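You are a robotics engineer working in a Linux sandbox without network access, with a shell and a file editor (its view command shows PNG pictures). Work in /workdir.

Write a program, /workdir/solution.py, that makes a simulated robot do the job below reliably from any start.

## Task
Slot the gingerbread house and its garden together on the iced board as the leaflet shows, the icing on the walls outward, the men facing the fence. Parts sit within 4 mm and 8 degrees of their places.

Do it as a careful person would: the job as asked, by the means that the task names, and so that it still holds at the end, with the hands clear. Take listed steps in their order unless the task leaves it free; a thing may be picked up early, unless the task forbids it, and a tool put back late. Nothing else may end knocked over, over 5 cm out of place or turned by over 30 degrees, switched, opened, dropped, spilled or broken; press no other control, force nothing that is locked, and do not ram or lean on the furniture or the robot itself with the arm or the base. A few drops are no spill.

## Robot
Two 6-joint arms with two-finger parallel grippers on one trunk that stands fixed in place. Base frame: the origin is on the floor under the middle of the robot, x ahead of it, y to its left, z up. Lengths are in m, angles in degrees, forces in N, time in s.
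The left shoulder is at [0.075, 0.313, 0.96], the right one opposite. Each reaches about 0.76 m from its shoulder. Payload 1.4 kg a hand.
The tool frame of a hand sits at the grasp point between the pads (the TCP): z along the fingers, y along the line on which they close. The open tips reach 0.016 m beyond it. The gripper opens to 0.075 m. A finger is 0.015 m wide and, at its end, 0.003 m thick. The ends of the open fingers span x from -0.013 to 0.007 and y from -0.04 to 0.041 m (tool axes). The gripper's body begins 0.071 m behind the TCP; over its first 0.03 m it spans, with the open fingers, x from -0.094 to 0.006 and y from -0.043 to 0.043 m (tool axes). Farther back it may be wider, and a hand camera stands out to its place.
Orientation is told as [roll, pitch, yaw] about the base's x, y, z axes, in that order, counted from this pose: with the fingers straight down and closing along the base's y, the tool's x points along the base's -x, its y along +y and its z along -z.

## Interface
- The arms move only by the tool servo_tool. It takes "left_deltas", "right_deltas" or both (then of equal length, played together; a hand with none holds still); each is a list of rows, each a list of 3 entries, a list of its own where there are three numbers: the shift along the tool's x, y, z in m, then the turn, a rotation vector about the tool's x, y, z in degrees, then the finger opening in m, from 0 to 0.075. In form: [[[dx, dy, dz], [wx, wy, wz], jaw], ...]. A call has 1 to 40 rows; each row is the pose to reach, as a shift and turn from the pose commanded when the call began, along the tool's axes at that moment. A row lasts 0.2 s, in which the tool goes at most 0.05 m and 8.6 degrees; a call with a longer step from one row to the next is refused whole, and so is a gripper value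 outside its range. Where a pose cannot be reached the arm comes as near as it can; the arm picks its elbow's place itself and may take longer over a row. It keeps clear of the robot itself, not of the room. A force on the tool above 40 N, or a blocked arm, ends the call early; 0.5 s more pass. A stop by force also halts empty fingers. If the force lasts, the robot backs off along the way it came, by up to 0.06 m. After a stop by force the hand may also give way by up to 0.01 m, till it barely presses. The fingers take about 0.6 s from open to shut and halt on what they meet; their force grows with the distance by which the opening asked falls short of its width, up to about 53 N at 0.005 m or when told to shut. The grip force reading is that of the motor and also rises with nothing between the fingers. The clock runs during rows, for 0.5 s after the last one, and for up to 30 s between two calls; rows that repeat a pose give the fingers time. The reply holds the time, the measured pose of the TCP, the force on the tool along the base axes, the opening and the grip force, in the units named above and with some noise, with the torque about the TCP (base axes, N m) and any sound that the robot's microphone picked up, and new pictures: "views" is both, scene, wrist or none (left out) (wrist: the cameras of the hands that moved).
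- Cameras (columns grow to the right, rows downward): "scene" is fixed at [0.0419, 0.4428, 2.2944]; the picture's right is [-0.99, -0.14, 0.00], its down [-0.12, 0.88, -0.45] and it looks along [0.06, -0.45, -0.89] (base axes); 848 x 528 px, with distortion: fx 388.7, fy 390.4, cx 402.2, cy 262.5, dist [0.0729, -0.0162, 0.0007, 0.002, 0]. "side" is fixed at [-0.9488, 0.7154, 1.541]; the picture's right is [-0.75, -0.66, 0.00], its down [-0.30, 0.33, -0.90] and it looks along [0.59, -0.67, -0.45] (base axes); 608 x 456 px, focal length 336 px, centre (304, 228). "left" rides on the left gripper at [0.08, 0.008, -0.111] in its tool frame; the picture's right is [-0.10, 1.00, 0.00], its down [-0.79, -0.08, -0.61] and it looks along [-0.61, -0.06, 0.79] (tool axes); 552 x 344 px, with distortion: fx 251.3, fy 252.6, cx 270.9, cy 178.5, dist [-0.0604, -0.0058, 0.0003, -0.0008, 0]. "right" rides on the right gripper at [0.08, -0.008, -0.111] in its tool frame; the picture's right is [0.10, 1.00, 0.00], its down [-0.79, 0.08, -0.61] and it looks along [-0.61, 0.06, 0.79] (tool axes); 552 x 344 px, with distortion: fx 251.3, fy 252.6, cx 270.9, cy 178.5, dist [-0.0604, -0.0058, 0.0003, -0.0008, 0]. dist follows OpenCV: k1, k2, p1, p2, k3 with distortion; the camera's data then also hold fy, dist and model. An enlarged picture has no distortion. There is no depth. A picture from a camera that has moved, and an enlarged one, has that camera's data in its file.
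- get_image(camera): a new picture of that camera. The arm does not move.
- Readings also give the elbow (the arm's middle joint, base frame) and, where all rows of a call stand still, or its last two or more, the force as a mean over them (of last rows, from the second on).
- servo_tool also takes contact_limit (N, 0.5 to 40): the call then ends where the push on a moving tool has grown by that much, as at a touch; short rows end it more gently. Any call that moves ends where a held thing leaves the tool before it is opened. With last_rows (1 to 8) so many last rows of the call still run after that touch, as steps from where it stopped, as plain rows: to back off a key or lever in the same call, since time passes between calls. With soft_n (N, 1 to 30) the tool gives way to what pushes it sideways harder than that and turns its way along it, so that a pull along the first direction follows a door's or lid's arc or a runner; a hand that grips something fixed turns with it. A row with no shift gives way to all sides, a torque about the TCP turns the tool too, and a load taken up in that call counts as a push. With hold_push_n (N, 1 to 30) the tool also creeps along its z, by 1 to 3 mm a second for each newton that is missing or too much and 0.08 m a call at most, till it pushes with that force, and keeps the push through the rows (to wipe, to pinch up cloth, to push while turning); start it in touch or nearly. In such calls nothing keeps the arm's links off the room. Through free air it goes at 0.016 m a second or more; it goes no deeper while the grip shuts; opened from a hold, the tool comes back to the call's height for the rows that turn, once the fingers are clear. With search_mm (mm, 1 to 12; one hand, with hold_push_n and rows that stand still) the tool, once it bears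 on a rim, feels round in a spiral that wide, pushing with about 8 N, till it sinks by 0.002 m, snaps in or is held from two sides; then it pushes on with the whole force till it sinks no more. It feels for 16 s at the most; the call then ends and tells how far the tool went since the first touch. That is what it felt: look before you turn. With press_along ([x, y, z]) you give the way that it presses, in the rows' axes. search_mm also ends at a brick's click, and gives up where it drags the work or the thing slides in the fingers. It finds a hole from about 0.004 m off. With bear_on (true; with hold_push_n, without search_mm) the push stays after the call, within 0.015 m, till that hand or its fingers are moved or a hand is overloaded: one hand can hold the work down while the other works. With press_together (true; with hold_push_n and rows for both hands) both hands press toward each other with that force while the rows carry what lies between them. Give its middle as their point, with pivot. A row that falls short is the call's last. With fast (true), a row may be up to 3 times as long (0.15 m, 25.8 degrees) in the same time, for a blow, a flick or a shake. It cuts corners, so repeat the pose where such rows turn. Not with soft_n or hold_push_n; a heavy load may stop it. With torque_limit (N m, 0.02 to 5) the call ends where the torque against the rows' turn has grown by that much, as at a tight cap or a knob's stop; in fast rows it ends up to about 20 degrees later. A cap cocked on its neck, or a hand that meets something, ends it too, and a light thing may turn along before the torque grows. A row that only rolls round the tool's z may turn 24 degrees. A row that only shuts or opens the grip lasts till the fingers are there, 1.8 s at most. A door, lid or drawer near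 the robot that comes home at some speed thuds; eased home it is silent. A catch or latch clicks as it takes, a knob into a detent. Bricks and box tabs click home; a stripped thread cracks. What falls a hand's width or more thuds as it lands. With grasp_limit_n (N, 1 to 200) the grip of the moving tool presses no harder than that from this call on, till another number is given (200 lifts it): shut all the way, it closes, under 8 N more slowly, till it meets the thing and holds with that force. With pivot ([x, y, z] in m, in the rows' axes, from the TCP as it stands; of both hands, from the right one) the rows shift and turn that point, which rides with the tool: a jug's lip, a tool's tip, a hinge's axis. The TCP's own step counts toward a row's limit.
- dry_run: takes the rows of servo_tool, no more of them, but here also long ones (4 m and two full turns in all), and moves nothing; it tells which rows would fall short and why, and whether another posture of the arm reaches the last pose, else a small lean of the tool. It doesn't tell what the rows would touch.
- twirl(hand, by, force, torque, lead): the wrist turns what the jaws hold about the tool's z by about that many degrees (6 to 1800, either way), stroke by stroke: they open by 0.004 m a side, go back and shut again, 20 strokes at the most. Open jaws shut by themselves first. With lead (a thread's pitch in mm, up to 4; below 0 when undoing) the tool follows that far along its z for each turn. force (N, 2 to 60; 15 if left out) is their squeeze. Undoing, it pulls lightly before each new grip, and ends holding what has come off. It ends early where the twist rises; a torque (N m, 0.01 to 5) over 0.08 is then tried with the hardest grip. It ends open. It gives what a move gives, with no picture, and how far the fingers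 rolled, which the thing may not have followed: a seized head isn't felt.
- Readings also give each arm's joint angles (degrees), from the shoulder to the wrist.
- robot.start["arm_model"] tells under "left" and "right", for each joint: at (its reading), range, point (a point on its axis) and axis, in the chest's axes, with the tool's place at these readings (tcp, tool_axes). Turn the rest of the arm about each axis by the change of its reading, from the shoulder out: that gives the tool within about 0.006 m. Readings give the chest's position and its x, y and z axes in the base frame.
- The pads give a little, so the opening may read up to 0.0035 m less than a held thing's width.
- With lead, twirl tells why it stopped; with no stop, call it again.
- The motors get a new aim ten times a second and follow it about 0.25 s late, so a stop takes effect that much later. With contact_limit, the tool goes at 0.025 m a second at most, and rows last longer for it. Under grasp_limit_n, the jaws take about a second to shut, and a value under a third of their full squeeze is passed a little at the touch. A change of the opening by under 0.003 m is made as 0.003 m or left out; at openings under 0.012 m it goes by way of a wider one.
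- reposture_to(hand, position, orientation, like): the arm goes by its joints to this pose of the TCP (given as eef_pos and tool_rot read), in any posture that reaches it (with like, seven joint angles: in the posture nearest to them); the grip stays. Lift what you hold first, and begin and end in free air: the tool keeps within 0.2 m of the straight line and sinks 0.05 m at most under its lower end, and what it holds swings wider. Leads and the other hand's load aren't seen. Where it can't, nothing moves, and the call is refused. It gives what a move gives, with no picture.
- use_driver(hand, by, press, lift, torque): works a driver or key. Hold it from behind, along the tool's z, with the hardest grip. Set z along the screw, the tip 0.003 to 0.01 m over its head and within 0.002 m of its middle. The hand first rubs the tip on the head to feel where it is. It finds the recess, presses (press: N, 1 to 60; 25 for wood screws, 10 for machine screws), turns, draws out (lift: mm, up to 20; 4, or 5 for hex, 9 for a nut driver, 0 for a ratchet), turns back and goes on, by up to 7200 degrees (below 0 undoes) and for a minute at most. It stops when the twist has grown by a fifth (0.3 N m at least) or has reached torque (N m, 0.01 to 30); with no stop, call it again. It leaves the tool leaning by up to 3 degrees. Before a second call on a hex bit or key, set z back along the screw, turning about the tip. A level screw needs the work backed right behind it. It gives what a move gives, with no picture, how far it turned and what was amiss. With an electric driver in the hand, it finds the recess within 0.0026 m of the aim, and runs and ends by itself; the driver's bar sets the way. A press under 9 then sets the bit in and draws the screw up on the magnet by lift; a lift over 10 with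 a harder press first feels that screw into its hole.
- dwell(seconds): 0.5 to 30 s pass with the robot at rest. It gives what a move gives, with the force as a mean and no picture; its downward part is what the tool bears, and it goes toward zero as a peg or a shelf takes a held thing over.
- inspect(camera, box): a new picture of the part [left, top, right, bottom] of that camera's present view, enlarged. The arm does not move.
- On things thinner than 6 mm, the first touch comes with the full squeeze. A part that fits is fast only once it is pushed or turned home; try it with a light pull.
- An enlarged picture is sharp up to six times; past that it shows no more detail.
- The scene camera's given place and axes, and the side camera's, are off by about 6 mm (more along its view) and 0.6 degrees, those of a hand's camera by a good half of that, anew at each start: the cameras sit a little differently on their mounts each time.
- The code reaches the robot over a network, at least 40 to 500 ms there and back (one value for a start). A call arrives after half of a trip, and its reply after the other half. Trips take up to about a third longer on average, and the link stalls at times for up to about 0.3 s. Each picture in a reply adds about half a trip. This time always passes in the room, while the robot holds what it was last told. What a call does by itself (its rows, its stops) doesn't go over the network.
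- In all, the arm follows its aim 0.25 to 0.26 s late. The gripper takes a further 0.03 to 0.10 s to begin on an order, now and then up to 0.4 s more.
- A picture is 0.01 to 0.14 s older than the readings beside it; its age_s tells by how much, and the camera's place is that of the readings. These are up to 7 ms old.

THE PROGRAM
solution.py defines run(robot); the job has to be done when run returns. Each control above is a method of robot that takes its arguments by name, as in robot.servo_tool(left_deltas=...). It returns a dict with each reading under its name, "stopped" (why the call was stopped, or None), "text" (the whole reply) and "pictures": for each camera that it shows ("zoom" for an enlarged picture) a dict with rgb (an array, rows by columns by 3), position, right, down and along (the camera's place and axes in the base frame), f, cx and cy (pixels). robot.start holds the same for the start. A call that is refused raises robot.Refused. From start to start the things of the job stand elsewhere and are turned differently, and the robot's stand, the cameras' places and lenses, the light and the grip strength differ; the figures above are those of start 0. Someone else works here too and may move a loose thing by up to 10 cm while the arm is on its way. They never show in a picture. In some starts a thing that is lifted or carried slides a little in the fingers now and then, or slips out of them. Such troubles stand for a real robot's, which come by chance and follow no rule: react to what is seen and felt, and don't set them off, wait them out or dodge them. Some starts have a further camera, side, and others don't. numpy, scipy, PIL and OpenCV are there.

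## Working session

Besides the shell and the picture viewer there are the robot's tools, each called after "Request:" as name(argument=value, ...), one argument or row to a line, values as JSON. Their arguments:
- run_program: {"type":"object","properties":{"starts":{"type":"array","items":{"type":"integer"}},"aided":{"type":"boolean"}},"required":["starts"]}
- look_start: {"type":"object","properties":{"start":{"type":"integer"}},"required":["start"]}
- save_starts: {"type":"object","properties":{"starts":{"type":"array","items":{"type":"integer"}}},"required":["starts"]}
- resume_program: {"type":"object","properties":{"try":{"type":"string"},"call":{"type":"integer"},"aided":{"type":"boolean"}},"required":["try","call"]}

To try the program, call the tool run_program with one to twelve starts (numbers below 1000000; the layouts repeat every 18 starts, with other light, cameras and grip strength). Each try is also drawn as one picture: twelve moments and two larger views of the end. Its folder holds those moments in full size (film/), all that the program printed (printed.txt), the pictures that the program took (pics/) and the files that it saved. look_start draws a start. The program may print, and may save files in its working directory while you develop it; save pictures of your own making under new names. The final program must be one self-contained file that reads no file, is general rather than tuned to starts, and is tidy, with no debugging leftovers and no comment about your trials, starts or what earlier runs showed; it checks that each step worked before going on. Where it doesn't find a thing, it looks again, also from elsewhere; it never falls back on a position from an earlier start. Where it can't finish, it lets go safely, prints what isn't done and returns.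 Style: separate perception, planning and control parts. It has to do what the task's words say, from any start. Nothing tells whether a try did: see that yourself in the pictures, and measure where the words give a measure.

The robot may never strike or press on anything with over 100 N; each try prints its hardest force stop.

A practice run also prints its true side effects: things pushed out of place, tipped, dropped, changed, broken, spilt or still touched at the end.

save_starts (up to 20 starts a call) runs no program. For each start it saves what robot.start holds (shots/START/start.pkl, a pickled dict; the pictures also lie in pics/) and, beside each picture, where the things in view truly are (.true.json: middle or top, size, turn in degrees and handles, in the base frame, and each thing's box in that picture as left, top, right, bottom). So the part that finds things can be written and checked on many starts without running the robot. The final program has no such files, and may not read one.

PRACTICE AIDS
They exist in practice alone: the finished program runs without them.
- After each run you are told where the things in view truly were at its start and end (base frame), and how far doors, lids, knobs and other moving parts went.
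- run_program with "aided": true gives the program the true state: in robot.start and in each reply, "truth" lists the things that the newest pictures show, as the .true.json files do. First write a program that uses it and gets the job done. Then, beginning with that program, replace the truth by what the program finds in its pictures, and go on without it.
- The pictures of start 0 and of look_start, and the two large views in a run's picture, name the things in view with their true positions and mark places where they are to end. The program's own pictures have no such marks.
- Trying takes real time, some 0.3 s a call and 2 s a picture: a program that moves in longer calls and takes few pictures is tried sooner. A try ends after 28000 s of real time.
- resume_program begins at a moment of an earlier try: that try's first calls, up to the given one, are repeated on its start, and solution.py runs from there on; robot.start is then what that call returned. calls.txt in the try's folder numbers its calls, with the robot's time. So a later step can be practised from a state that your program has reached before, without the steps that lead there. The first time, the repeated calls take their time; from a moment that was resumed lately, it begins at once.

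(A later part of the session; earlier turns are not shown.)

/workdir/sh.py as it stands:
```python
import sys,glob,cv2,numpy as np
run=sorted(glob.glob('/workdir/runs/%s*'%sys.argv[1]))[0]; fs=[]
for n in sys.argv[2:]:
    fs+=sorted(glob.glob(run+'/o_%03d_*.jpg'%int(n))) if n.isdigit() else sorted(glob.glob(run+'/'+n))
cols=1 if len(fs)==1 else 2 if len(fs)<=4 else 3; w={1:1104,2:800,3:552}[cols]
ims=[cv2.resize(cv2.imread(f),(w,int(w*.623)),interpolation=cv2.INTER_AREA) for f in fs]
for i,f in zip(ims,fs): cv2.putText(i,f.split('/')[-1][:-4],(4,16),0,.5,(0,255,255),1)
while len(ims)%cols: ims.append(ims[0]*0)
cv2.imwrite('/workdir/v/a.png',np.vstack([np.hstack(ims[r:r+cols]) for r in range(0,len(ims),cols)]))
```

Request:
run_program(
  starts=[14,8,4,6],
)

```text
start 14: the program ran to its end; ended at 315 s after 152 calls; force stops 0; side effects: house post l is still touched; picture: runs/020_start14/film.png
truly, at the start (base frame, m): iced cake board middle [0.376, -0.021, 0.752], turned -82.0 degrees; door gable middle [0.464, 0.325, 0.807], turned -90.0 degrees; window gable middle [0.464, -0.365, 0.807], turned -90.0 degrees; gingerbread wall middle [0.404, 0.325, 0.781], turned -90.0 degrees; gingerbread wall middle [0.404, -0.365, 0.781], turned -90.0 degrees; gingerbread door middle [0.349, 0.255, 0.774], turned -90.0 degrees; short tree biscuit middle [0.464, 0.21, 0.779], turned -90.0 degrees; tall tree biscuit middle [0.464, -0.25, 0.788], turned -90.0 degrees; gingerbread man middle [0.404, 0.21, 0.784], turned -90.0 degrees; gingerbread man middle [0.404, -0.25, 0.784], turned -90.0 degrees; gingerbread fence middle [0.349, 0.34, 0.768], turned -90.0 degrees; gingerbread fence middle [0.349, -0.38, 0.768], turned -90.0 degrees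; short peppermint stick middle [0.349, 0.19, 0.775], turned -90.0 degrees; short peppermint stick middle [0.349, -0.23, 0.775], turned -90.0 degrees; gingerbread roof middle [0.274, 0.325, 0.769], turned -90.0 degrees; gingerbread roof middle [0.245, -0.411, 0.769], turned 136.0 degrees
truly, at the end (base frame, m): iced cake board middle [0.351, -0.024, 0.752], turned -83.0 degrees; door gable middle [0.355, -0.024, 0.814], turned -83.0 degrees; window gable middle [0.548, -0.381, 0.752], turned -91.0 degrees; gingerbread wall middle [0.385, 0.019, 0.8], turned -173.0 degrees; gingerbread wall middle [0.395, -0.06, 0.8], turned 7.0 degrees; gingerbread door middle [0.347, 0.253, 0.774], turned -90.0 degrees; short tree biscuit middle [0.463, 0.21, 0.779], turned -90.0 degrees; tall tree biscuit middle [0.464, -0.25, 0.788], turned -90.0 degrees; gingerbread man middle [0.403, 0.21, 0.784], turned -90.0 degrees; gingerbread man middle [0.404, -0.25, 0.784], turned -90.0 degrees; gingerbread fence middle [0.348, 0.34, 0.768], turned -90.0 degrees; gingerbread fence middle [0.349, -0.38, 0.768], turned -90.0 degrees; short peppermint stick middle [0.378, 0.413, 0.976], turned 0.0 degrees; short peppermint stick middle [0.349, -0.23, 0.775], turned -90.0 degrees; gingerbread roof middle [0.273, 0.325, 0.769], turned -90.0 degrees; gingerbread roof middle [0.245, -0.411, 0.769], turned 136.0 degrees
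window gable: the right arm stopped (stopped in row 4 (right hand): the held thing left the tool; the commanded pose is now the measured one)
window gable: the window gable is nowhere to be seen
door: it is not to be seen over the board
door: it is not to be seen over the board
stow: it is not to be seen over the left rack
t 315 calls 122 real 396 cpu 34 fitted: 1011000000000000

start 8: the program ran to its end; ended at 432 s after 244 calls; force stops 0; side effects: house back on the floor; house ridge on the floor; picture: runs/020_start8/film.png
truly, at the start (base frame, m): iced cake board middle [0.541, 0.041, 0.752], turned -86.0 degrees; door gable middle [0.614, 0.375, 0.807], turned -90.0 degrees; window gable middle [0.58, -0.326, 0.807], turned -94.0 degrees; gingerbread wall middle [0.554, 0.375, 0.781], turned -90.0 degrees; gingerbread wall middle [0.52, -0.322, 0.781], turned -94.0 degrees; gingerbread door middle [0.499, 0.305, 0.774], turned -90.0 degrees; short tree biscuit middle [0.614, 0.26, 0.779], turned -90.0 degrees; tall tree biscuit middle [0.588, -0.211, 0.788], turned -94.0 degrees; gingerbread man middle [0.554, 0.26, 0.784], turned -90.0 degrees; gingerbread man middle [0.528, -0.208, 0.784], turned -94.0 degrees; gingerbread fence middle [0.499, 0.39, 0.768], turned -90.0 degrees; gingerbread fence middle [0.464, -0.334, 0.768], turned -94.0 degrees; short peppermint stick middle [0.499, 0.24, 0.775], turned -90.0 degrees; short peppermint stick middle [0.474, -0.184, 0.775], turned -94.0 degrees; gingerbread roof middle [0.418, 0.415, 0.769], turned 162.0 degrees; gingerbread roof middle [0.397, -0.304, 0.769], turned 171.0 degrees
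truly, at the end (base frame, m): iced cake board middle [0.342, 0.029, 0.752], turned -80.0 degrees; door gable middle [0.347, 0.03, 0.814], turned -80.0 degrees; window gable middle [0.311, -0.496, 0.002], turned -1.0 degrees; gingerbread wall middle [0.564, 0.373, 0.781], turned -91.0 degrees; gingerbread wall middle [0.522, -0.327, 0.781], turned -93.0 degrees; gingerbread door middle [0.508, 0.304, 0.774], turned -91.0 degrees; short tree biscuit middle [0.622, 0.258, 0.779], turned -91.0 degrees; tall tree biscuit middle [0.588, -0.215, 0.788], turned -93.0 degrees; gingerbread man middle [0.562, 0.258, 0.784], turned -91.0 degrees; gingerbread man middle [0.528, -0.213, 0.784], turned -93.0 degrees; gingerbread fence middle [0.508, 0.388, 0.768], turned -88.0 degrees; gingerbread fence middle [0.467, -0.338, 0.768], turned -96.0 degrees; short peppermint stick middle [0.507, 0.239, 0.775], turned -91.0 degrees; short peppermint stick middle [0.475, -0.19, 0.775], turned -93.0 degrees; gingerbread roof middle [0.429, 0.415, 0.769], turned 161.0 degrees; gingerbread roof middle [0.392, -0.321, 0.769], turned -94.0 degrees
ridge stick: no grip reaches it
ridge stick: no grip reaches it
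door gable: it does not sit in its place
window gable: it does not sit in its place
window gable: it is not to be seen over the board
stow: it is not to be seen over the right rack
ridge stick: no grip reaches it
ridge stick: no grip reaches it
t 432 calls 201 real 668 cpu 28 fitted: 1000000000000000

start 4: the program ran to its end; ended at 450 s after 211 calls; force stops 0; side effects: house post l is still touched; picture: runs/020_start4/film.png
truly, at the start (base frame, m): iced cake board middle [0.428, 0.06, 0.752], turned 180.0 degrees; door gable middle [0.514, 0.375, 0.807], turned -90.0 degrees; window gable middle [0.474, -0.327, 0.807], turned -92.0 degrees; gingerbread wall middle [0.454, 0.375, 0.781], turned -90.0 degrees; gingerbread wall middle [0.414, -0.324, 0.781], turned -92.0 degrees; gingerbread door middle [0.399, 0.305, 0.774], turned -90.0 degrees; short tree biscuit middle [0.514, 0.26, 0.779], turned -90.0 degrees; tall tree biscuit middle [0.479, -0.212, 0.788], turned -92.0 degrees; gingerbread man middle [0.454, 0.26, 0.784], turned -90.0 degrees; gingerbread man middle [0.42, -0.209, 0.784], turned -92.0 degrees; gingerbread fence middle [0.399, 0.39, 0.768], turned -90.0 degrees; gingerbread fence middle [0.359, -0.337, 0.768], turned -92.0 degrees; short peppermint stick middle [0.399, 0.24, 0.775], turned -90.0 degrees; short peppermint stick middle [0.365, -0.187, 0.775], turned -92.0 degrees; gingerbread roof middle [0.315, 0.446, 0.769], turned 33.0 degrees; gingerbread roof middle [0.27, -0.34, 0.769], turned 34.0 degrees
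truly, at the end (base frame, m): iced cake board middle [0.341, 0.016, 0.752], turned -79.0 degrees; door gable middle [0.345, 0.016, 0.814], turned -79.0 degrees; window gable middle [0.416, 0.03, 0.814], turned 100.0 degrees; gingerbread wall middle [0.373, 0.063, 0.8], turned -170.0 degrees; gingerbread wall middle [0.387, -0.017, 0.8], turned 13.0 degrees; gingerbread door middle [0.399, 0.304, 0.774], turned -90.0 degrees; short tree biscuit middle [0.514, 0.26, 0.779], turned -90.0 degrees; tall tree biscuit middle [0.482, -0.218, 0.788], turned -92.0 degrees; gingerbread man middle [0.454, 0.26, 0.784], turned -90.0 degrees; gingerbread man middle [0.422, -0.216, 0.784], turned -92.0 degrees; gingerbread fence middle [0.399, 0.39, 0.768], turned -90.0 degrees; gingerbread fence middle [0.363, -0.344, 0.768], turned -92.0 degrees; short peppermint stick middle [0.356, 0.417, 0.979], turned -1.0 degrees; short peppermint stick middle [0.368, -0.195, 0.775], turned -92.0 degrees; gingerbread roof middle [0.315, 0.445, 0.769], turned 33.0 degrees; gingerbread roof middle [0.273, -0.347, 0.769], turned 34.0 degrees
window gable: it does not go in
door: it is not to be seen over the board
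door: it is not to be seen over the board
stow: it is not to be seen over the left rack
t 450 calls 171 real 592 cpu 32 fitted: 1111000000000000

start 6: the program ran to its end; ended at 500 s after 264 calls; force stops 0; side effects: none; picture: runs/020_start6/film.png
truly, at the start (base frame, m): iced cake board middle [0.484, -0.084, 0.752], turned 12.0 degrees; door gable middle [0.614, 0.275, 0.807], turned -90.0 degrees; window gable middle [0.595, -0.415, 0.807], turned -91.0 degrees; gingerbread wall middle [0.554, 0.275, 0.781], turned -90.0 degrees; gingerbread wall middle [0.535, -0.414, 0.781], turned -91.0 degrees; gingerbread door middle [0.499, 0.205, 0.774], turned -90.0 degrees; short tree biscuit middle [0.614, 0.16, 0.779], turned -90.0 degrees; tall tree biscuit middle [0.597, -0.3, 0.788], turned -91.0 degrees; gingerbread man middle [0.554, 0.16, 0.784], turned -90.0 degrees; gingerbread man middle [0.537, -0.299, 0.784], turned -91.0 degrees; gingerbread fence middle [0.499, 0.29, 0.768], turned -90.0 degrees; gingerbread fence middle [0.48, -0.428, 0.768], turned -91.0 degrees; short peppermint stick middle [0.499, 0.14, 0.775], turned -90.0 degrees; short peppermint stick middle [0.482, -0.278, 0.775], turned -91.0 degrees; gingerbread roof middle [0.416, 0.36, 0.767], turned 5.0 degrees; gingerbread roof middle [0.363, -0.47, 0.769], turned 148.0 degrees
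truly, at the end (base frame, m): iced cake board middle [0.363, -0.065, 0.752], turned -74.0 degrees; door gable middle [0.37, -0.063, 0.814], turned -74.0 degrees; window gable middle [0.44, -0.044, 0.814], turned 106.0 degrees; gingerbread wall middle [0.393, -0.016, 0.8], turned -165.0 degrees; gingerbread wall middle [0.414, -0.093, 0.8], turned 15.0 degrees; gingerbread door middle [0.499, 0.216, 0.774], turned -92.0 degrees; short tree biscuit middle [0.613, 0.165, 0.779], turned -92.0 degrees; tall tree biscuit middle [0.59, -0.301, 0.788], turned -89.0 degrees; gingerbread man middle [0.553, 0.166, 0.784], turned -92.0 degrees; gingerbread man middle [0.53, -0.302, 0.784], turned -89.0 degrees; gingerbread fence middle [0.502, 0.298, 0.768], turned -90.0 degrees; gingerbread fence middle [0.477, -0.432, 0.768], turned -90.0 degrees; short peppermint stick middle [0.498, 0.149, 0.775], turned -92.0 degrees; short peppermint stick middle [0.475, -0.283, 0.775], turned -89.0 degrees; gingerbread roof middle [0.415, 0.404, 0.762], turned -1.0 degrees; gingerbread roof middle [0.362, -0.476, 0.769], turned 150.0 degrees
left roof: no grip reaches it
left roof: no grip reaches it
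ridge stick: no grip reaches it
ridge stick: no grip reaches it
door: it does not go in
door: it does not go in
stow: it does not sit in its place
left roof: no grip reaches it
left roof: no grip reaches it
t 500 calls 224 real 728 cpu 34 fitted: 1111000000000000
```

```bash
cd /workdir
cut -c1-170 runs/020_start14/log.txt
```

```text
    0  find left board True 0.97,0.12,0.11,0.16 0.347 -0.033 -88.6 [-0.2  0.8  1.   1.8 -1.4  0.1] #1 (1.2s)
    0  find right board True 0.98,0.98,0.98,0.98 0.385 -0.023 -80.3 [ 0.2 -0.  -0.3 -2.6  2.1 -0.2] #2 (0.6s)
    6  choose_view left  
    9  track left board True 0.97 0.385 -0.022 -81.1 res [-0.7 -0.7 0.6 -0.3 0.2 -0.1] 
    9  choose_view left  
   12  find left left rack True 0.84,0.09,0.10,0.28 0.451 0.336 -88.2 [-2.8  1.  -0.3  3.2 -2.   5.4] #3 (0.9s)
   12  find_loose left left roof True 0.44,0.68,0.17,0.16,0.20,0.22,0.36,0.20 0.261 0.329 -87.7 z0.757 #4 (2.2s)
   19  choose_view right  
   26  track right board True 0.98 0.380 -0.017 -80.9 res [-0.9 -0.1 1.0 -0.3 -0.0 -0.3] 
   26  choose_view right  
   30  find right right rack True 0.86,0.23,0.86,0.35 0.475 -0.360 -88.3 [ 1.2 -0.8  1.4 -3.4  1.7  1.3] #5 (0.9s)
   30  find_loose right right roof True 0.68,0.51,0.19,0.07,0.26,0.21,0.27,0.27 0.257 -0.414 138.9 z0.753 #6 (2.2s)
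   30  find_loose right ridge stick True 0.85,0.79,0.80,0.77 0.235 -0.284 162.2 z0.771 #7 (1.0s)
   30  > slide board
   30    from 0.380 -0.017 -80.9 to [350.  -17.3]
   30   choose_handle board right [40. 40.  7.] lean 0 n 4 
   38   track right board True 0.98 0.381 -0.015 -80.6 res [-0.1 -0.1 0.7 0.1 0.2 0.1] 
   45   set_jaw  64.0 
   52   set_jaw  69.1 
   54   track right board True 0.98 0.355 -0.016 -80.9 res [-0.1 0.0 0.1 0.0 0.2 -0.0] 
   54  slide board 0.355 -0.016 -80.9 
   54  > carry door gable board
   54   choose_grip left door gable score 14.0 lean -5 open 31 
   63   track left left rack True 0.88 0.447 0.338 -88.1 res [0.0 -0.4 -0.1 -0.0 -0.4 -0.0] 
   63   refit left door gable 0.85 [0.0 0.1 0.0 0.1 0.0 0.0] #8 
   70   set_jaw  5.1 
   72   > insert left door gable board
   77    choose_view right  
   80     track right board True 0.97 0.355 -0.019 -81.1 res [-1.0 1.9 -0.2 -0.0 0.1 -0.1] 
   80     track left board True 0.90 0.355 -0.019 -81.2 res [0.4 -0.3 1.1 0.0 -0.2 -0.1] 
   80    align left right door gable board True 0.81 hold [-1.2 0.2 -0.1 0.5 -0.2 0.7] err [-74.6 -34.3 75.6 3.1 -4.4 80.1] #9 #10 
   88     track left board True 0.97 0.357 -0.023 -81.4 res [1.1 -0.8 1.3 0.2 -0.1 0.1] 
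   88    align left door gable board True 0.81 hold [-1.2 0.3 -0.1 0.5 -0.2 0.6] err [-0.6 -0.5 25.0 7.6 0.1 -0.2] #11  
   90    line  [-0.2 1.0 16.7 7.8 -0.1 -0.1] 
   90    > work_home 
   92     line  [1.0 -2.4 8.4 9.7 -0.3 0.1] 
   95     line  [-1.0 -2.5 -2.3 0.0 -0.2 -0.0] 
   95    work_home  True 
   97   set_jaw  16.1 
   99   track left board True 0.97 0.359 -0.025 -81.6 res [1.3 -0.6 0.5 0.2 0.3 0.1] 
   99   refit left door gable 0.85 [0.2 -1.6 -0.2 -0.5 -0.2 0.1] #12 
   99  carry door gable board done (1.2s)
   99  > carry window gable board
   99   choose_grip right window gable score 12.0 lean -15 open 31 
  108   track right right rack True 0.79 0.473 -0.366 -88.9 res [0.6 1.0 -0.6 -0.3 0.2 0.0] 
  108   refit right window gable 0.64 [0.0 0.0 0.0 0.0 0.0 -0.0] #13 
  116   set_jaw  5.0 
  118   > insert right window gable board
  118    TEXT ['stopped in row 4 (right hand): the held thing left the tool; the commanded pose is now the measured one']
  119  PRINT window gable: the right arm stopped (stopped in row 4 (right hand): the held thing left the tool; the commanded pose is now the measured one)
  122  set_jaw  6.0 
  122  > carry window gable board
  122   choose_view right  
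  124   track right right rack True 0.85 0.474 -0.366 -89.0 res [0.2 -0.2 -2.2 0.0 -0.0 0.0] 
  124   find_loose right window gable False 0.30,0.24,0.28,0.31 0.492 -0.351 -87.9 z0.864 #14 (1.9s)
  124   choose_view right  
  133   track right right rack True 0.86 0.474 -0.366 -89.1 res [0.3 -0.2 -1.3 0.4 -0.3 0.1] 
  133   find_loose right window gable False 0.43,0.32,0.25,0.42 0.492 -0.351 -87.9 z0.864 #15 (1.9s)
  133   choose_view right  
  140   track right board True 0.88 0.359 -0.023 -81.9 res [-0.9 0.9 -0.2 -0.1 -0.2 -0.2] 
  140   find_loose right window gable False 0.24,0.30,0.12,0.18 0.492 -0.351 -87.9 z0.864 #16 (1.9s)
  140   choose_view right  
  145   track right board True 0.74,0.74,0.74 0.359 -0.022 -82.0 res [-2.4 0.4 3.1 -0.7 0.0 -0.4] 
  145   find_loose right window gable False 0.48,0.42,0.21,0.55 0.492 -0.351 -87.9 z0.864 #17 (1.9s)
  145  PRINT window gable: the window gable is nowhere to be seen
  145  > carry left wall board
  145   choose_grip left left wall score 14.0 lean -5 open 31 
  158   track left left rack True 0.86 0.451 0.337 -88.7 res [-0.7 -1.9 -1.1 0.6 -0.0 -0.2] 
  158   refit left left wall 0.80 [-0.0 -0.3 -0.0 -0.2 -0.1 0.0] #18 
  167   set_jaw  5.7 
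  169   line  [348.4 -1.2 36.7 0.2 -2.4 172.6] 
  169   > insert left left wall board
  174    choose_view right  
  177     track right board True 0.72,0.72,0.78 0.359 -0.022 -81.9 res [-0.8 1.4 0.5 -0.0 -0.1 -0.0] 
  177     track left board True 0.83 0.357 -0.021 -81.5 res [-0.5 -2.5 -0.0 -0.1 -0.2 0.2] 
  177    align left right left wall board True 0.77 hold [0.8 0.2 0.2 0.2 -0.2 0.1] err [11.1 6.1 103.7 0.4 -1.0 -1.6] #19 #20 
  180    line  [4.5 3.2 90.2 0.5 -0.6 -0.6] 
  181    line  [5.9 1.6 90.1 0.2 -0.9 -0.6] 
  182    line  [1.5 5.4 94.5 0.9 -0.1 -0.3] 
  182    > work_home 
  184     line  [1.7 0.7 76.1 0.2 -0.3 -0.0] 
  186     line  [1.5 1.5 59.5 0.4 -0.1 -0.0] 
  188     line  [1.6 1.3 44.1 0.3 -0.2 -0.1] 
  190     line  [2.1 0.5 27.9 0.2 -0.2 -0.1] 
  192     line  [1.8 0.7 11.3 0.1 -0.3 -0.1] 
  194     line  [2.1 0.3 -0.7 0.1 -0.2 -0.1] 
  194    work_home  True 
  195   set_jaw  15.7 
  198   track right board True 0.82 0.357 -0.021 -81.6 res [-1.7 1.2 -0.4 0.1 -0.4 -0.1] 
  198   refit right left wall 0.91 [1.4 0.3 -0.4 -0.2 0.4 -0.3] #21 
  198  carry left wall board done (1.3s)
  198  > carry right wall board
  198   choose_grip right right wall score 13.6 lean -10 open 31 
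  208   track right right rack True 0.85 0.474 -0.361 -88.6 res [-0.6 0.6 -1.2 -0.2 0.1 0.1] 
  208   refit right right wall 0.89 [-0.0 0.0 -0.0 0.0 -0.0 -0.1] #22 
  215   set_jaw  5.1 
  217   > insert right right wall board
  222    choose_view left  
  226     track left board True 0.80 0.356 -0.021 -81.5 res [-0.8 -0.1 -0.1 0.4 -0.2 -0.0] 
  226     track right board True 0.88 0.356 -0.021 -81.5 res [0.4 2.3 0.2 0.4 -0.3 -0.3] 
  226    align right left right wall board True 0.74 hold [-0.5 -0.4 0.1 0.1 -0.4 -0.3] err [-1.0 2.9 98.6 -0.8 -0.7 0.8] #23 #24 
  227    line  [-0.7 -0.2 89.5 -0.2 0.3 0.1] 
  227    > work_home 
  229     line  [-0.3 -0.1 73.7 -0.0 0.0 -0.0] 
  231     line  [-0.6 -0.2 57.0 -0.0 0.0 -0.0] 
  233     line  [-0.3 -0.1 39.8 -0.0 0.0 -0.0] 
  235     line  [0.5 0.3 22.3 -0.0 0.0 -0.0] 
  237     line  [0.0 0.1 4.8 -0.0 0.0 -0.0] 
  239     line  [-1.0 -0.4 -0.5 -0.1 0.2 -0.1] 
  239    work_home  True 
  241   set_jaw  16.1 
  243   track left board True 0.85 0.356 -0.021 -81.4 res [-2.6 0.6 -0.3 0.6 -0.3 -0.1] 
  243   refit left right wall 0.86 [-0.4 -0.3 -0.5 0.1 0.1 -0.5] #25 
  243  carry right wall board done (1.1s)
  243  > carry door board
  243   choose_grip left door score 0.5 lean 35 open 31 (1.5s)
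  253   track left left rack True 0.70,0.91 0.447 0.334 -88.0 res [0.9 0.4 1.9 -0.6 -0.5 -0.4] 
  253   refit left door 0.73 [0.0 -0.0 -0.0 0.1 0.0 0.0] #26 
  262   set_jaw  7.2 
  264   > insert left door board
  272    choose_view right  
  275     track right board True 0.81 0.354 -0.020 -81.0 res [-1.4 -0.0 -0.7 0.2 -0.4 -0.1] 
  275     track left board True 0.81 0.354 -0.020 -80.8 res [-0.7 -1.4 3.0 -0.2 -0.6 0.4] 
  275    align left right door board False 0.00 hold [0.0 0.0 0.0 0.0 0.0 0.0] err [5.1 1.3 29.3 7.9 -1.0 -0.9] #27 #28 
  275  PRINT door: it is not to be seen over the board
  275  > carry door board
  275   > insert left door board
  279    choose_view right  
  282     track right board True 0.82 0.354 -0.020 -80.8 res [-1.1 -1.0 -1.1 0.0 -0.3 -0.1] 
  282     track left board True 0.79 0.353 -0.019 -80.8 res [-0.5 -1.9 2.3 -0.1 0.1 0.3] 
  282    align left right door board False 0.00 hold [0.0 0.0 0.0 0.0 0.0 0.0] err [4.5 -0.2 30.4 7.8 -0.5 -0.1] #29 #30 
  282  PRINT door: it is not to be seen over the board
  282  > carry door left rack
  282   > insert left door left rack
  297    choose_view right  
  300     track right board True 0.87 0.354 -0.019 -80.7 res [-1.0 0.4 -2.0 -0.1 -0.3 -0.1] 
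  300     track left board True 0.82 0.354 -0.019 -80.7 res [-0.5 0.1 -0.1 -0.1 -0.2 -0.1] 
  300    align left right door board False 0.02 hold [-0.9 0.0 -0.6 -0.0 -0.7 -0.0] err [207.9 -17.5 132.2 33.4 -35.5 83.3] #31 #32 
  310     track left left rack True 0.89 0.445 0.334 -87.7 res [0.7 0.6 1.0 -0.7 -0.3 -0.5] 
  310    align left door left rack False 0.17 hold [-0.9 -0.0 -0.6 0.0 -0.7 0.0] err [0.2 -4.3 29.4 -7.7 -0.6 -0.5] #33  
  310  PRINT stow: it is not to be seen over the left rack
  315  PRINT t 315 calls 122 real 396 cpu 34 fitted: 1011000000000000
```

View /workdir/runs/020_start14/film.png

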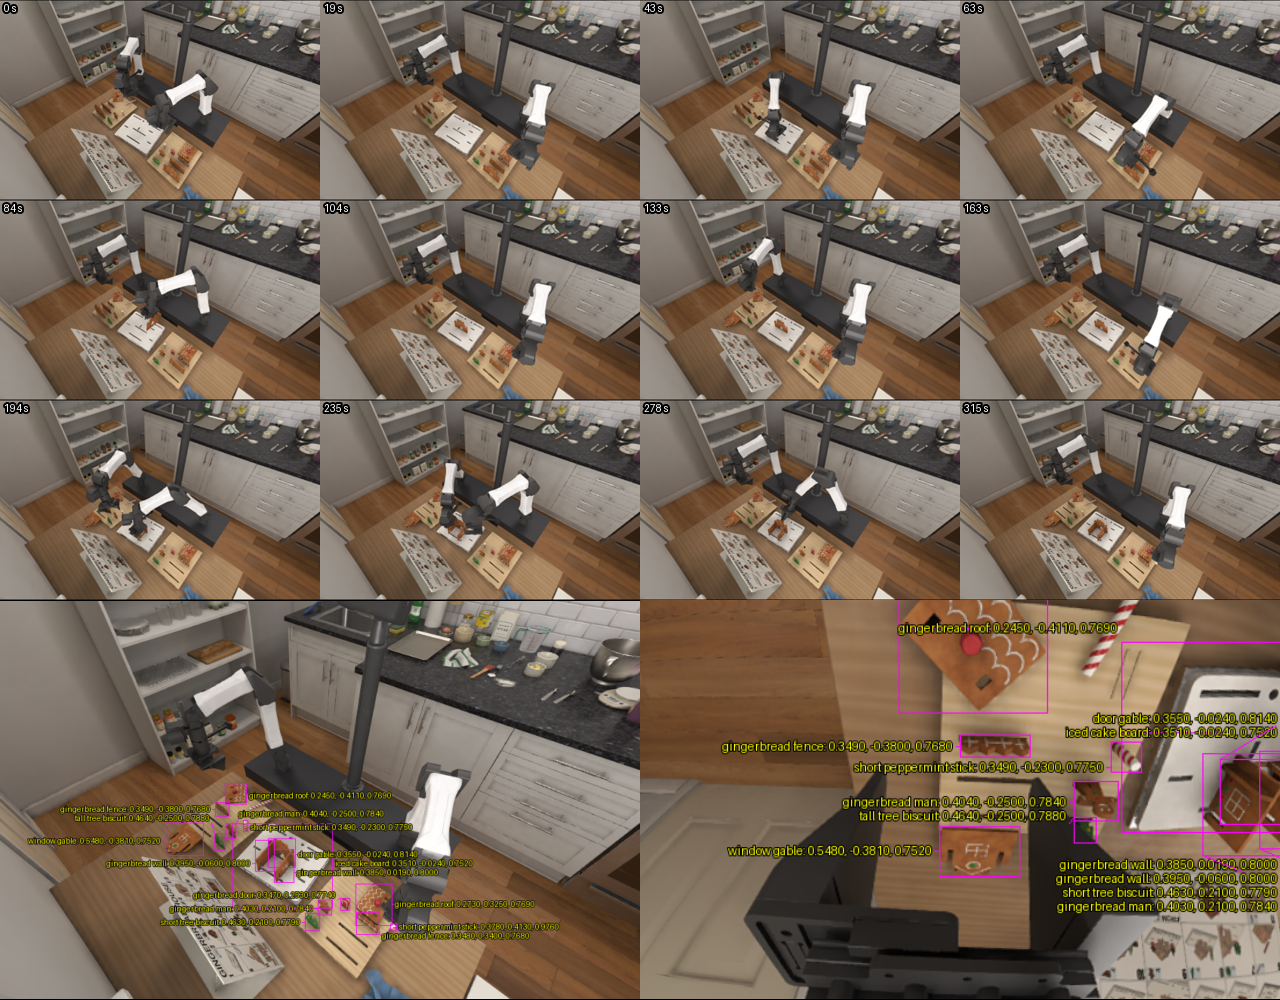

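```bash
cd /workdir && python sh.py 020_start14 26 27 14 17; grep -n "" runs/020_start14/calls.txt | sed -n '1,3p;44,56p' | cut -c1-200
```

```text
1:1 2.8 s reposture_to
2:2 5.8 s servo_tool
3:3 6.8 s reposture_to
44:44 89.5 s servo_tool
45:45 92.3 s servo_tool
46:46 94.9 s servo_tool
47:47 95.7 s servo_tool
48:48 96.7 s servo_tool
49:49 98.9 s servo_tool
50:50 99.0 s get_image
51:51 104.1 s servo_tool
52:52 107.9 s servo_tool
53:53 108.0 s get_image
54:54 109.3 s servo_tool
55:55 111.2 s servo_tool
56:56 112.0 s servo_tool
```

View /workdir/v/a.png

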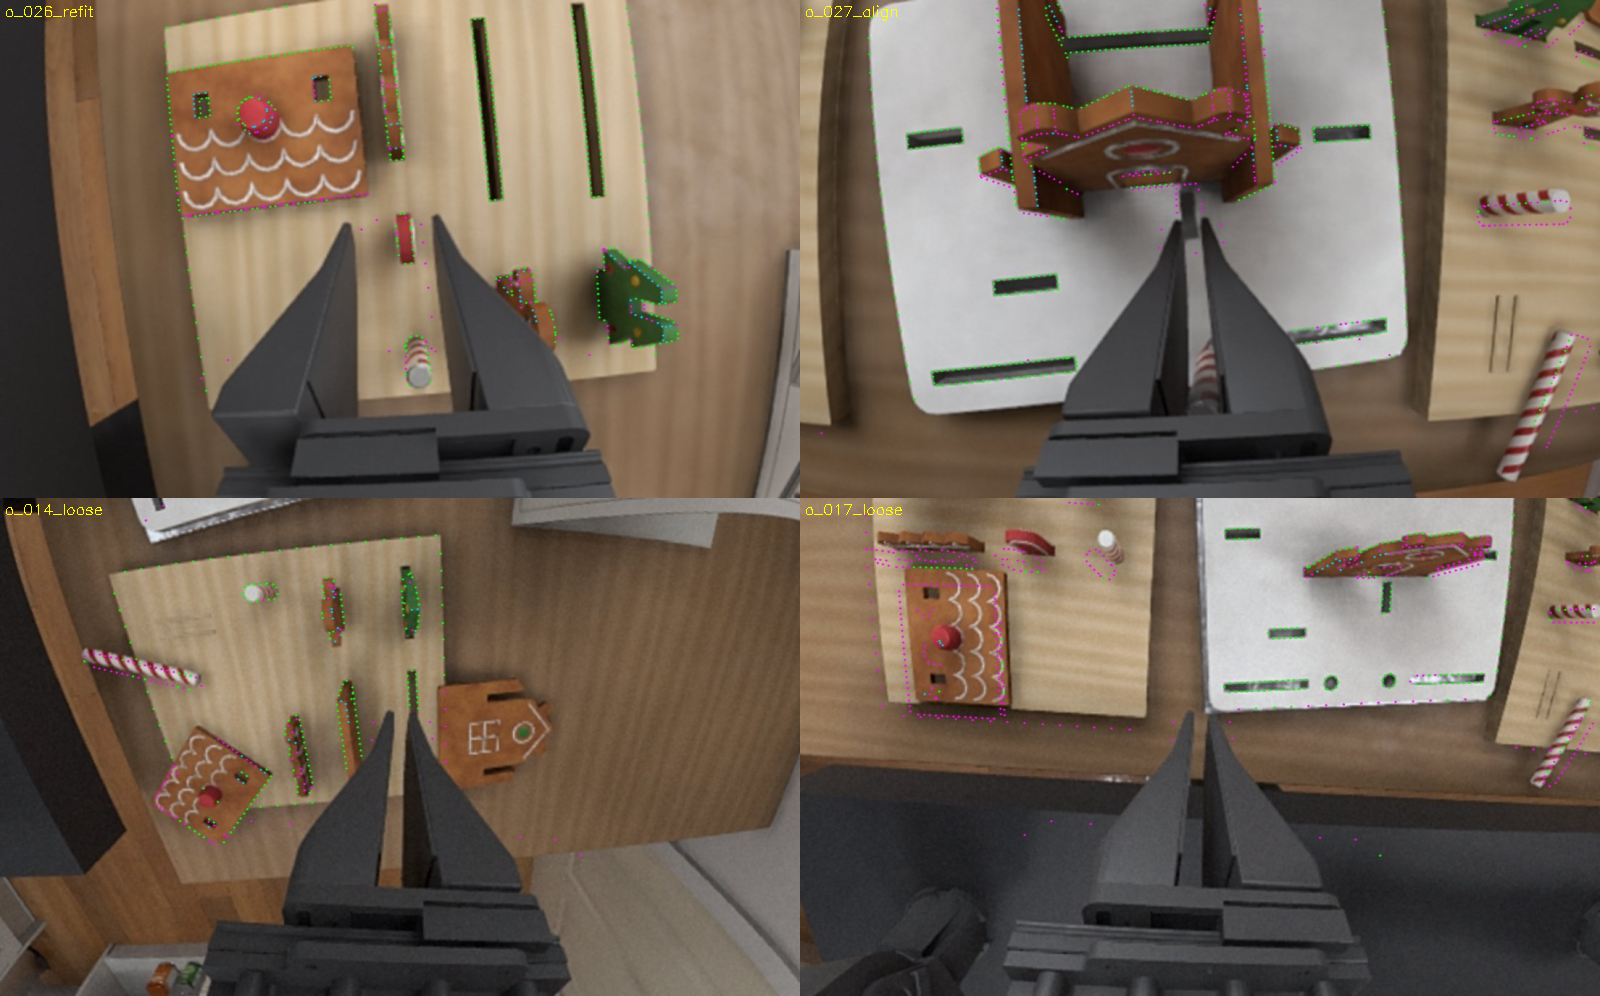

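```bash
cd /workdir && cut -c1-170 runs/020_start8/log.txt | grep -v choose_view
```

```text
    0  find left board True 0.31,0.94,0.30,0.17 0.537 0.040 -87.0 [-0.3  0.2  0.2 -0.  -2.5 -0. ] #1 (1.1s)
    0  find right board True 0.95,0.92,0.34,0.51 0.547 0.037 -86.3 [-0.1 -0.  -0.1 -1.2 -1.5 -0.1] #2 (0.6s)
    9  track left board True 0.95 0.546 0.043 -86.4 res [-0.9 0.1 -0.3 -0.0 0.3 0.0] 
   12  find left left rack True 0.82,0.76,0.19,0.24 0.617 0.377 -89.9 [-1.5  0.8 -0.9  0.5 -2.2 -0.8] #3 (0.9s)
   12  find_loose left left roof True 0.76,0.52,0.25,0.09,0.44,0.76,0.16,0.61 0.420 0.417 161.1 z0.760 #4 (2.1s)
   23  track right board True 0.68,0.98 0.545 0.040 -86.6 res [1.5 0.5 1.3 0.4 -0.3 -0.1] 
   28  find right right rack True 0.86,0.85,0.22,0.14 0.584 -0.326 -93.7 [-0.6  0.  -0.8 -0.  -1.2 -0.6] #5 (0.9s)
   28  find_loose right right roof True 0.84,0.41,0.28,0.53,0.16,0.27,0.27,0.50 0.403 -0.304 171.6 z0.754 #6 (2.0s)
   28  find_loose right ridge stick False 0.24,0.28,0.16,0.24 0.000 0.000 0.0 z0.000 #7 (1.0s)
   33  track right right rack True 0.88 0.583 -0.326 -93.7 res [0.5 -0.3 -0.2 0.2 -0.1 0.2] 
   33  find_loose right ridge stick True 0.31,0.53,0.33,0.72 0.490 -0.098 4.1 z0.752 #8 (0.9s)
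   33  > slide right rack
   33    from 0.583 -0.326 -93.7 to [ 500. -330.]
   33   > carry right roof right rack
   33    choose_grip right right roof score 13.8 lean 10 open 36 
   39    track right right rack True 0.82 0.583 -0.327 -93.8 res [0.6 0.3 0.1 -0.0 -0.2 -0.0] 
   39    refit right right roof 0.93 [-0.0 -0.0 0.3 -0.0 0.2 0.0] #9 
   47    set_jaw  18.3 
   49    > insert right right roof right rack
   57      track left board True 0.93,0.97 0.544 0.040 -86.4 res [0.3 -0.3 0.9 -0.0 0.3 -0.1] 
   57      track right board True 0.97 0.545 0.042 -86.2 res [0.6 0.1 1.3 0.2 -0.2 -0.1] 
   57     align right left right roof board True 0.44 hold [-0.3 -0.2 0.4 0.2 0.2 -0.5] err [-293.7 90.2 99.1 28.9 22.9 -68.1] #10 #11 
   65      track right right rack True 0.91 0.585 -0.325 -93.3 res [0.6 -0.3 -0.5 0.2 -0.2 0.0] 
   65     align right right roof right rack True 0.50 hold [-0.2 -0.4 0.4 0.1 0.2 -0.4] err [-0.3 -1.3 31.0 -0.4 0.2 -0.2] #12  
   67     line  [-0.2 -0.7 15.4 0.1 0.1 -0.1] 
   67     > work_home 
   68      line  [0.0 -0.6 -0.7 -0.2 -0.0 0.1] 
   68     work_home  True 
   70    set_jaw  29.3 
   72    track right right rack True 0.93 0.584 -0.325 -93.4 res [0.8 -0.3 -0.4 0.2 -0.1 0.0] 
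   72    refit right right roof 0.61 [0.4 0.5 -0.9 1.8 0.1 -1.1] #13 
   72   carry right roof right rack done (1.5s)
   72   choose_handle right rack right [  -5. -115.   24.] lean 0 n 7 
   79   track right right rack True 0.87 0.583 -0.325 -93.5 res [1.3 0.1 -0.1 -0.0 -0.1 0.1] 
   86   set_jaw  4.6 
   99   set_jaw  26.7 
  101   track right right rack True 0.36,0.83 0.510 -0.335 -96.3 res [0.1 -0.1 -0.4 -0.3 0.0 -0.0] 
  101  slide right rack 0.510 -0.335 -96.3 (2.0s)
  101  > slide left rack
  101    from 0.615 0.377 -89.8 to [500.  376.8]
  101   choose_handle left rack left [   5. -115.   24.] lean 0 n 9 
  110   track left left rack True 0.80 0.612 0.379 -89.6 res [-0.1 0.2 -0.7 0.1 -0.2 -0.1] 
  118   set_jaw  4.9 
  133   set_jaw  27.0 
  135   track left left rack True 0.32,0.79 0.502 0.381 -87.4 res [-0.0 -0.1 -0.1 -0.2 -0.3 0.0] 
  135  slide left rack 0.502 0.381 -87.4 (0.6s)
  135  > slide board
  135    from 0.543 0.043 -86.1 to [350.   29.7]
  135   > carry ridge stick right rack
  135   PRINT ridge stick: no grip reaches it
  135   > carry ridge stick right rack
  135   PRINT ridge stick: no grip reaches it
  135   choose_handle board left [-70.  -67.5   7.7] lean -7 n 16 
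  140   track left board True 0.98 0.543 0.043 -86.1 res [0.5 0.1 0.2 -0.1 0.5 -0.1] 
  147   set_jaw  37.1 
  160   TEXT ['heard: thud, thud']
  175   set_jaw  42.0 
  177   track left board True 0.98 0.343 0.025 -80.0 res [0.0 -0.1 0.9 -0.6 0.5 0.0] 
  177  slide board 0.343 0.025 -80.0 (0.9s)
  177  > carry door gable board
  177   choose_grip left door gable score 14.9 lean 0 open 31 
  181   track left left rack True 0.84 0.502 0.382 -87.4 res [-0.3 -0.2 -1.1 -0.2 -0.2 -0.0] 
  181   refit left door gable 0.82 [0.1 0.2 -0.0 0.1 0.0 0.0] #14 
  188   set_jaw  4.6 
  191   > insert left door gable board
  199     track right board True 0.97 0.343 0.029 -79.7 res [1.6 -0.9 0.1 0.1 0.4 -0.0] 
  199     track left board True 0.90 0.343 0.030 -79.8 res [0.9 -0.9 0.6 -0.8 -0.3 -0.0] 
  199    align left right door gable board True 0.80 hold [1.1 0.8 -0.7 0.9 -0.4 0.7] err [-71.8 -24.4 77.7 7.2 -8.8 78.9] #15 #16 
  207     track left board True 0.97 0.343 0.029 -79.8 res [0.3 -1.2 1.3 -0.4 0.2 -0.1] 
  207    align left door gable board True 0.83 hold [1.1 1.0 -0.7 1.1 -0.4 0.7] err [-2.5 0.2 26.7 7.1 1.0 0.0] #17  
  208    line  [-1.7 0.7 16.2 7.4 0.5 0.0] 
  209    line  [-0.5 0.9 16.3 7.5 0.3 -0.0] 
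  210    line  [0.6 1.5 17.9 7.7 -0.1 0.0] 
  210    > work_home 
  213     line  [0.2 -3.4 9.7 9.7 -0.1 0.3] 
  216     line  [0.1 -4.1 5.1 8.8 0.0 -0.0] 
  218     line  [0.9 -0.8 -0.2 0.1 -0.2 -0.3] 
  218    work_home  True 
  220   set_jaw  15.7 
  222   track left board True 0.93 0.343 0.029 -79.8 res [0.1 -0.4 1.1 -0.4 0.3 -0.1] 
  222   refit left door gable 0.44 [-0.0 0.4 -0.0 -0.1 -0.2 -0.1] #18 
  222  PRINT door gable: it does not sit in its place
  222  > carry door gable board
  222   choose_grip left door gable score 16.0 lean 0 open 31 
  224   track left board True 0.93 0.343 0.029 -79.8 res [-0.6 -0.9 0.5 -0.4 0.2 -0.0] 
  224   refit left door gable 0.65 [-0.1 0.2 0.6 -0.1 0.1 0.1] #19 
  232   set_jaw  4.1 
  234   > insert left door gable board
  242     track right board True 0.76,0.97 0.343 0.029 -79.8 res [0.7 -0.6 -0.5 0.2 0.4 0.0] 
  242     track left board True 0.90 0.343 0.029 -79.9 res [0.6 -0.4 -0.6 -0.6 -0.1 -0.2] 
  242    align left right door gable board True 0.74 hold [-0.7 1.0 -3.6 1.1 0.3 0.5] err [-75.2 -24.5 83.5 6.4 -8.7 79.1] #20 #21 
  250     track left board True 0.97 0.343 0.029 -79.9 res [0.1 -0.7 1.3 -0.3 0.2 0.0] 
  250    align left door gable board True 0.80 hold [-0.6 1.5 -3.5 1.4 0.3 0.5] err [1.3 2.3 24.7 7.2 0.3 0.0] #22  
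  251    line  [-2.0 1.7 15.9 7.7 0.3 0.0] 
  252    line  [-1.1 2.3 18.2 7.8 0.1 0.0] 
  252    > work_home 
  255     line  [-0.5 -3.5 8.0 9.7 0.2 0.4] 
  257     line  [-0.7 -2.0 -1.3 0.0 0.0 -0.3] 
  257    work_home  True 
  259   set_jaw  16.2 
  261   track left board True 0.98 0.343 0.029 -79.9 res [0.3 -0.2 0.9 -0.3 0.3 -0.1] 
  261   refit left door gable 0.51 [-0.2 0.3 -0.1 0.3 -0.1 -0.4] #23 
  261  carry door gable board done (1.3s)
  261  > carry window gable board
  261   choose_grip right window gable score 9.3 lean -20 open 31 
  270   track right right rack True 0.71,0.71,0.71 0.509 -0.332 -96.0 res [0.2 -0.3 -0.1 -0.4 0.1 0.1] 
  270   refit right window gable 0.52 [0.0 0.0 0.0 0.0 0.0 -0.1] #24 
  277   set_jaw  4.9 
  280   > insert right window gable board
  288     track left board True 0.86 0.343 0.029 -79.9 res [-1.8 -1.2 -0.7 -0.3 -0.1 -0.3] 
  288     track right board True 0.78 0.344 0.029 -79.9 res [0.8 -0.9 -1.1 0.1 -0.3 -0.4] 
  288    align right left window gable board True 0.64 hold [-1.0 -0.6 1.3 -0.0 -0.2 -0.2] err [-69.1 100.2 114.4 -18.4 -13.8 -98.1] #25 #26 
  298     track right board True 0.68,0.74,0.77 0.344 0.030 -79.8 res [3.0 1.8 0.4 0.3 0.2 -0.0] 
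  298    align right window gable board True 0.40 hold [-1.0 -0.8 1.3 0.0 -0.2 -0.0] err [-4.5 1.6 25.0 -8.0 0.7 -0.6] #27  
  299    line  [-1.4 -1.2 17.3 -7.7 0.2 0.1] 
  299    > work_home 
  302     line  [2.6 2.1 9.4 -10.4 -0.4 -0.1] 
  305     line  [5.5 2.4 6.9 -10.0 -0.9 0.2] 
  307     line  [4.9 0.4 -0.4 -0.2 -1.1 0.0] 
  307    work_home  True 
  309   set_jaw  15.7 
  311   track right board True 0.75,0.75,0.76 0.344 0.032 -79.7 res [2.6 1.8 0.3 0.2 0.6 0.1] 
  311   refit right window gable 0.41 [0.1 -0.4 -0.0 -1.0 0.1 -0.1] #28 
  311  PRINT window gable: it does not sit in its place
  311  > carry window gable board
  311   choose_grip right window gable score 12.9 lean -25 open 31 
  313   track right board True 0.76,0.77 0.344 0.032 -79.6 res [1.5 1.1 0.2 0.2 0.6 0.0] 
  313   refit right window gable 0.41 [0.6 -0.1 0.7 -0.1 -0.5 -0.1] #29 
  320   set_jaw  3.8 
  322   > insert right window gable board
  332     track left board True 0.50,0.85 0.344 0.032 -79.6 res [-0.3 -1.0 -0.4 -0.3 0.2 -0.3] 
  332     track right board True 0.81 0.345 0.032 -79.6 res [0.3 1.6 0.4 0.2 0.1 -0.3] 
  332    align right left window gable board True 0.62 hold [-0.7 -1.0 3.7 0.6 1.8 -0.3] err [-65.5 110.4 110.4 -12.2 -8.9 -99.5] #30 #31 
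  342     track right board True 0.69,0.75,0.73 0.345 0.032 -79.6 res [2.3 1.7 1.5 0.1 0.3 -0.0] 
  342    align right window gable board False 0.31 hold [-0.7 -1.1 3.7 0.4 1.8 -0.3] err [-3.3 0.6 25.0 -7.4 0.4 -0.2] #32  
  342  PRINT window gable: it is not to be seen over the board
  342  > carry window gable right rack
  342   > insert right window gable right rack
  351     track left board True 0.88 0.345 0.032 -79.6 res [-0.2 -0.1 -2.0 -0.3 -0.1 -0.1] 
  351     track right board True 0.92 0.345 0.032 -79.7 res [-0.9 -0.1 1.0 0.2 -0.0 -0.1] 
  351    align right left window gable board True 0.57 hold [3.1 -1.3 7.2 0.3 3.7 -0.1] err [-251.0 -269.0 114.4 -19.7 10.2 119.2] #33 #34 
  361     track right right rack True 0.84 0.510 -0.332 -95.8 res [1.0 -0.3 -0.7 -0.4 0.1 0.1] 
  361    align right window gable right rack False 0.32 hold [3.1 -1.4 7.2 0.3 3.7 0.0] err [-3.5 2.1 26.2 8.5 -0.0 0.1] #35  
  361  PRINT stow: it is not to be seen over the right rack
  361  > slide left rack
  361    from 0.499 0.386 -87.0 to [616.3 385.7]
  361   choose_handle left rack left [   5. -115.   24.] lean 0 n 9 
  370   track left left rack True 0.79 0.499 0.385 -87.0 res [0.7 0.6 -0.9 -0.3 -0.5 -0.0] 
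  379   set_jaw  4.6 
  393   set_jaw  27.5 
  396   track left left rack True 0.82 0.619 0.380 -90.1 res [0.2 0.0 0.3 0.0 -0.5 -0.0] 
  396  slide left rack 0.619 0.380 -90.1 
  396  > slide right rack
  396    from 0.510 -0.332 -95.8 to [ 583.2 -332.1]
  396   > carry ridge stick right rack
  396   PRINT ridge stick: no grip reaches it
  396   > carry ridge stick right rack
  396   PRINT ridge stick: no grip reaches it
  396   choose_handle right rack right [  -5. -115.   24.] lean 0 n 6 
  401   TEXT ['heard: thud']
  407   track right right rack True 0.88 0.510 -0.332 -95.8 res [-0.9 0.4 -1.2 -0.4 0.2 0.1] 
  409   line  [-60.9 -118.0 -35.2 -0.4 28.6 -0.3] 
  410   line  [-62.8 -117.6 -69.6 -0.5 29.0 -0.0] 
  414   set_jaw  3.8 
  424   set_jaw  27.0 
  426   line  [-62.8 -117.5 -13.0 0.3 29.0 0.3] 
  426   track right right rack True 0.90 0.585 -0.326 -92.4 res [-0.1 0.0 -0.7 -0.1 0.1 0.0] 
  426  slide right rack 0.585 -0.326 -92.4 (2.7s)
  432  PRINT t 432 calls 201 real 668 cpu 28 fitted: 1000000000000000
```

View /workdir/runs/020_start8/film.png

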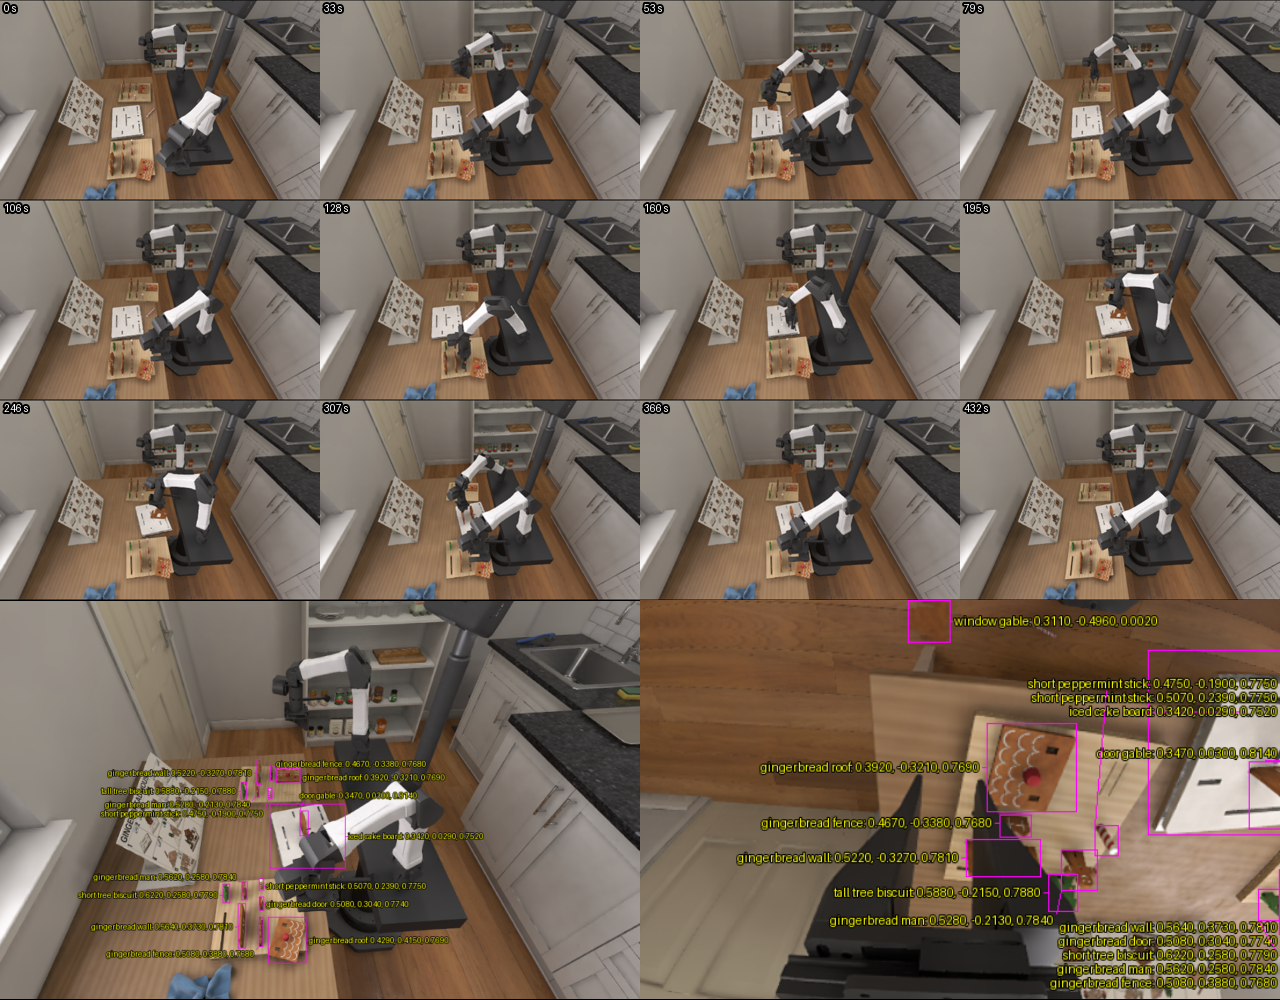

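```bash
cd /workdir && python sh.py 020_start8 8 18 27 28
```

```text
(no output)
```

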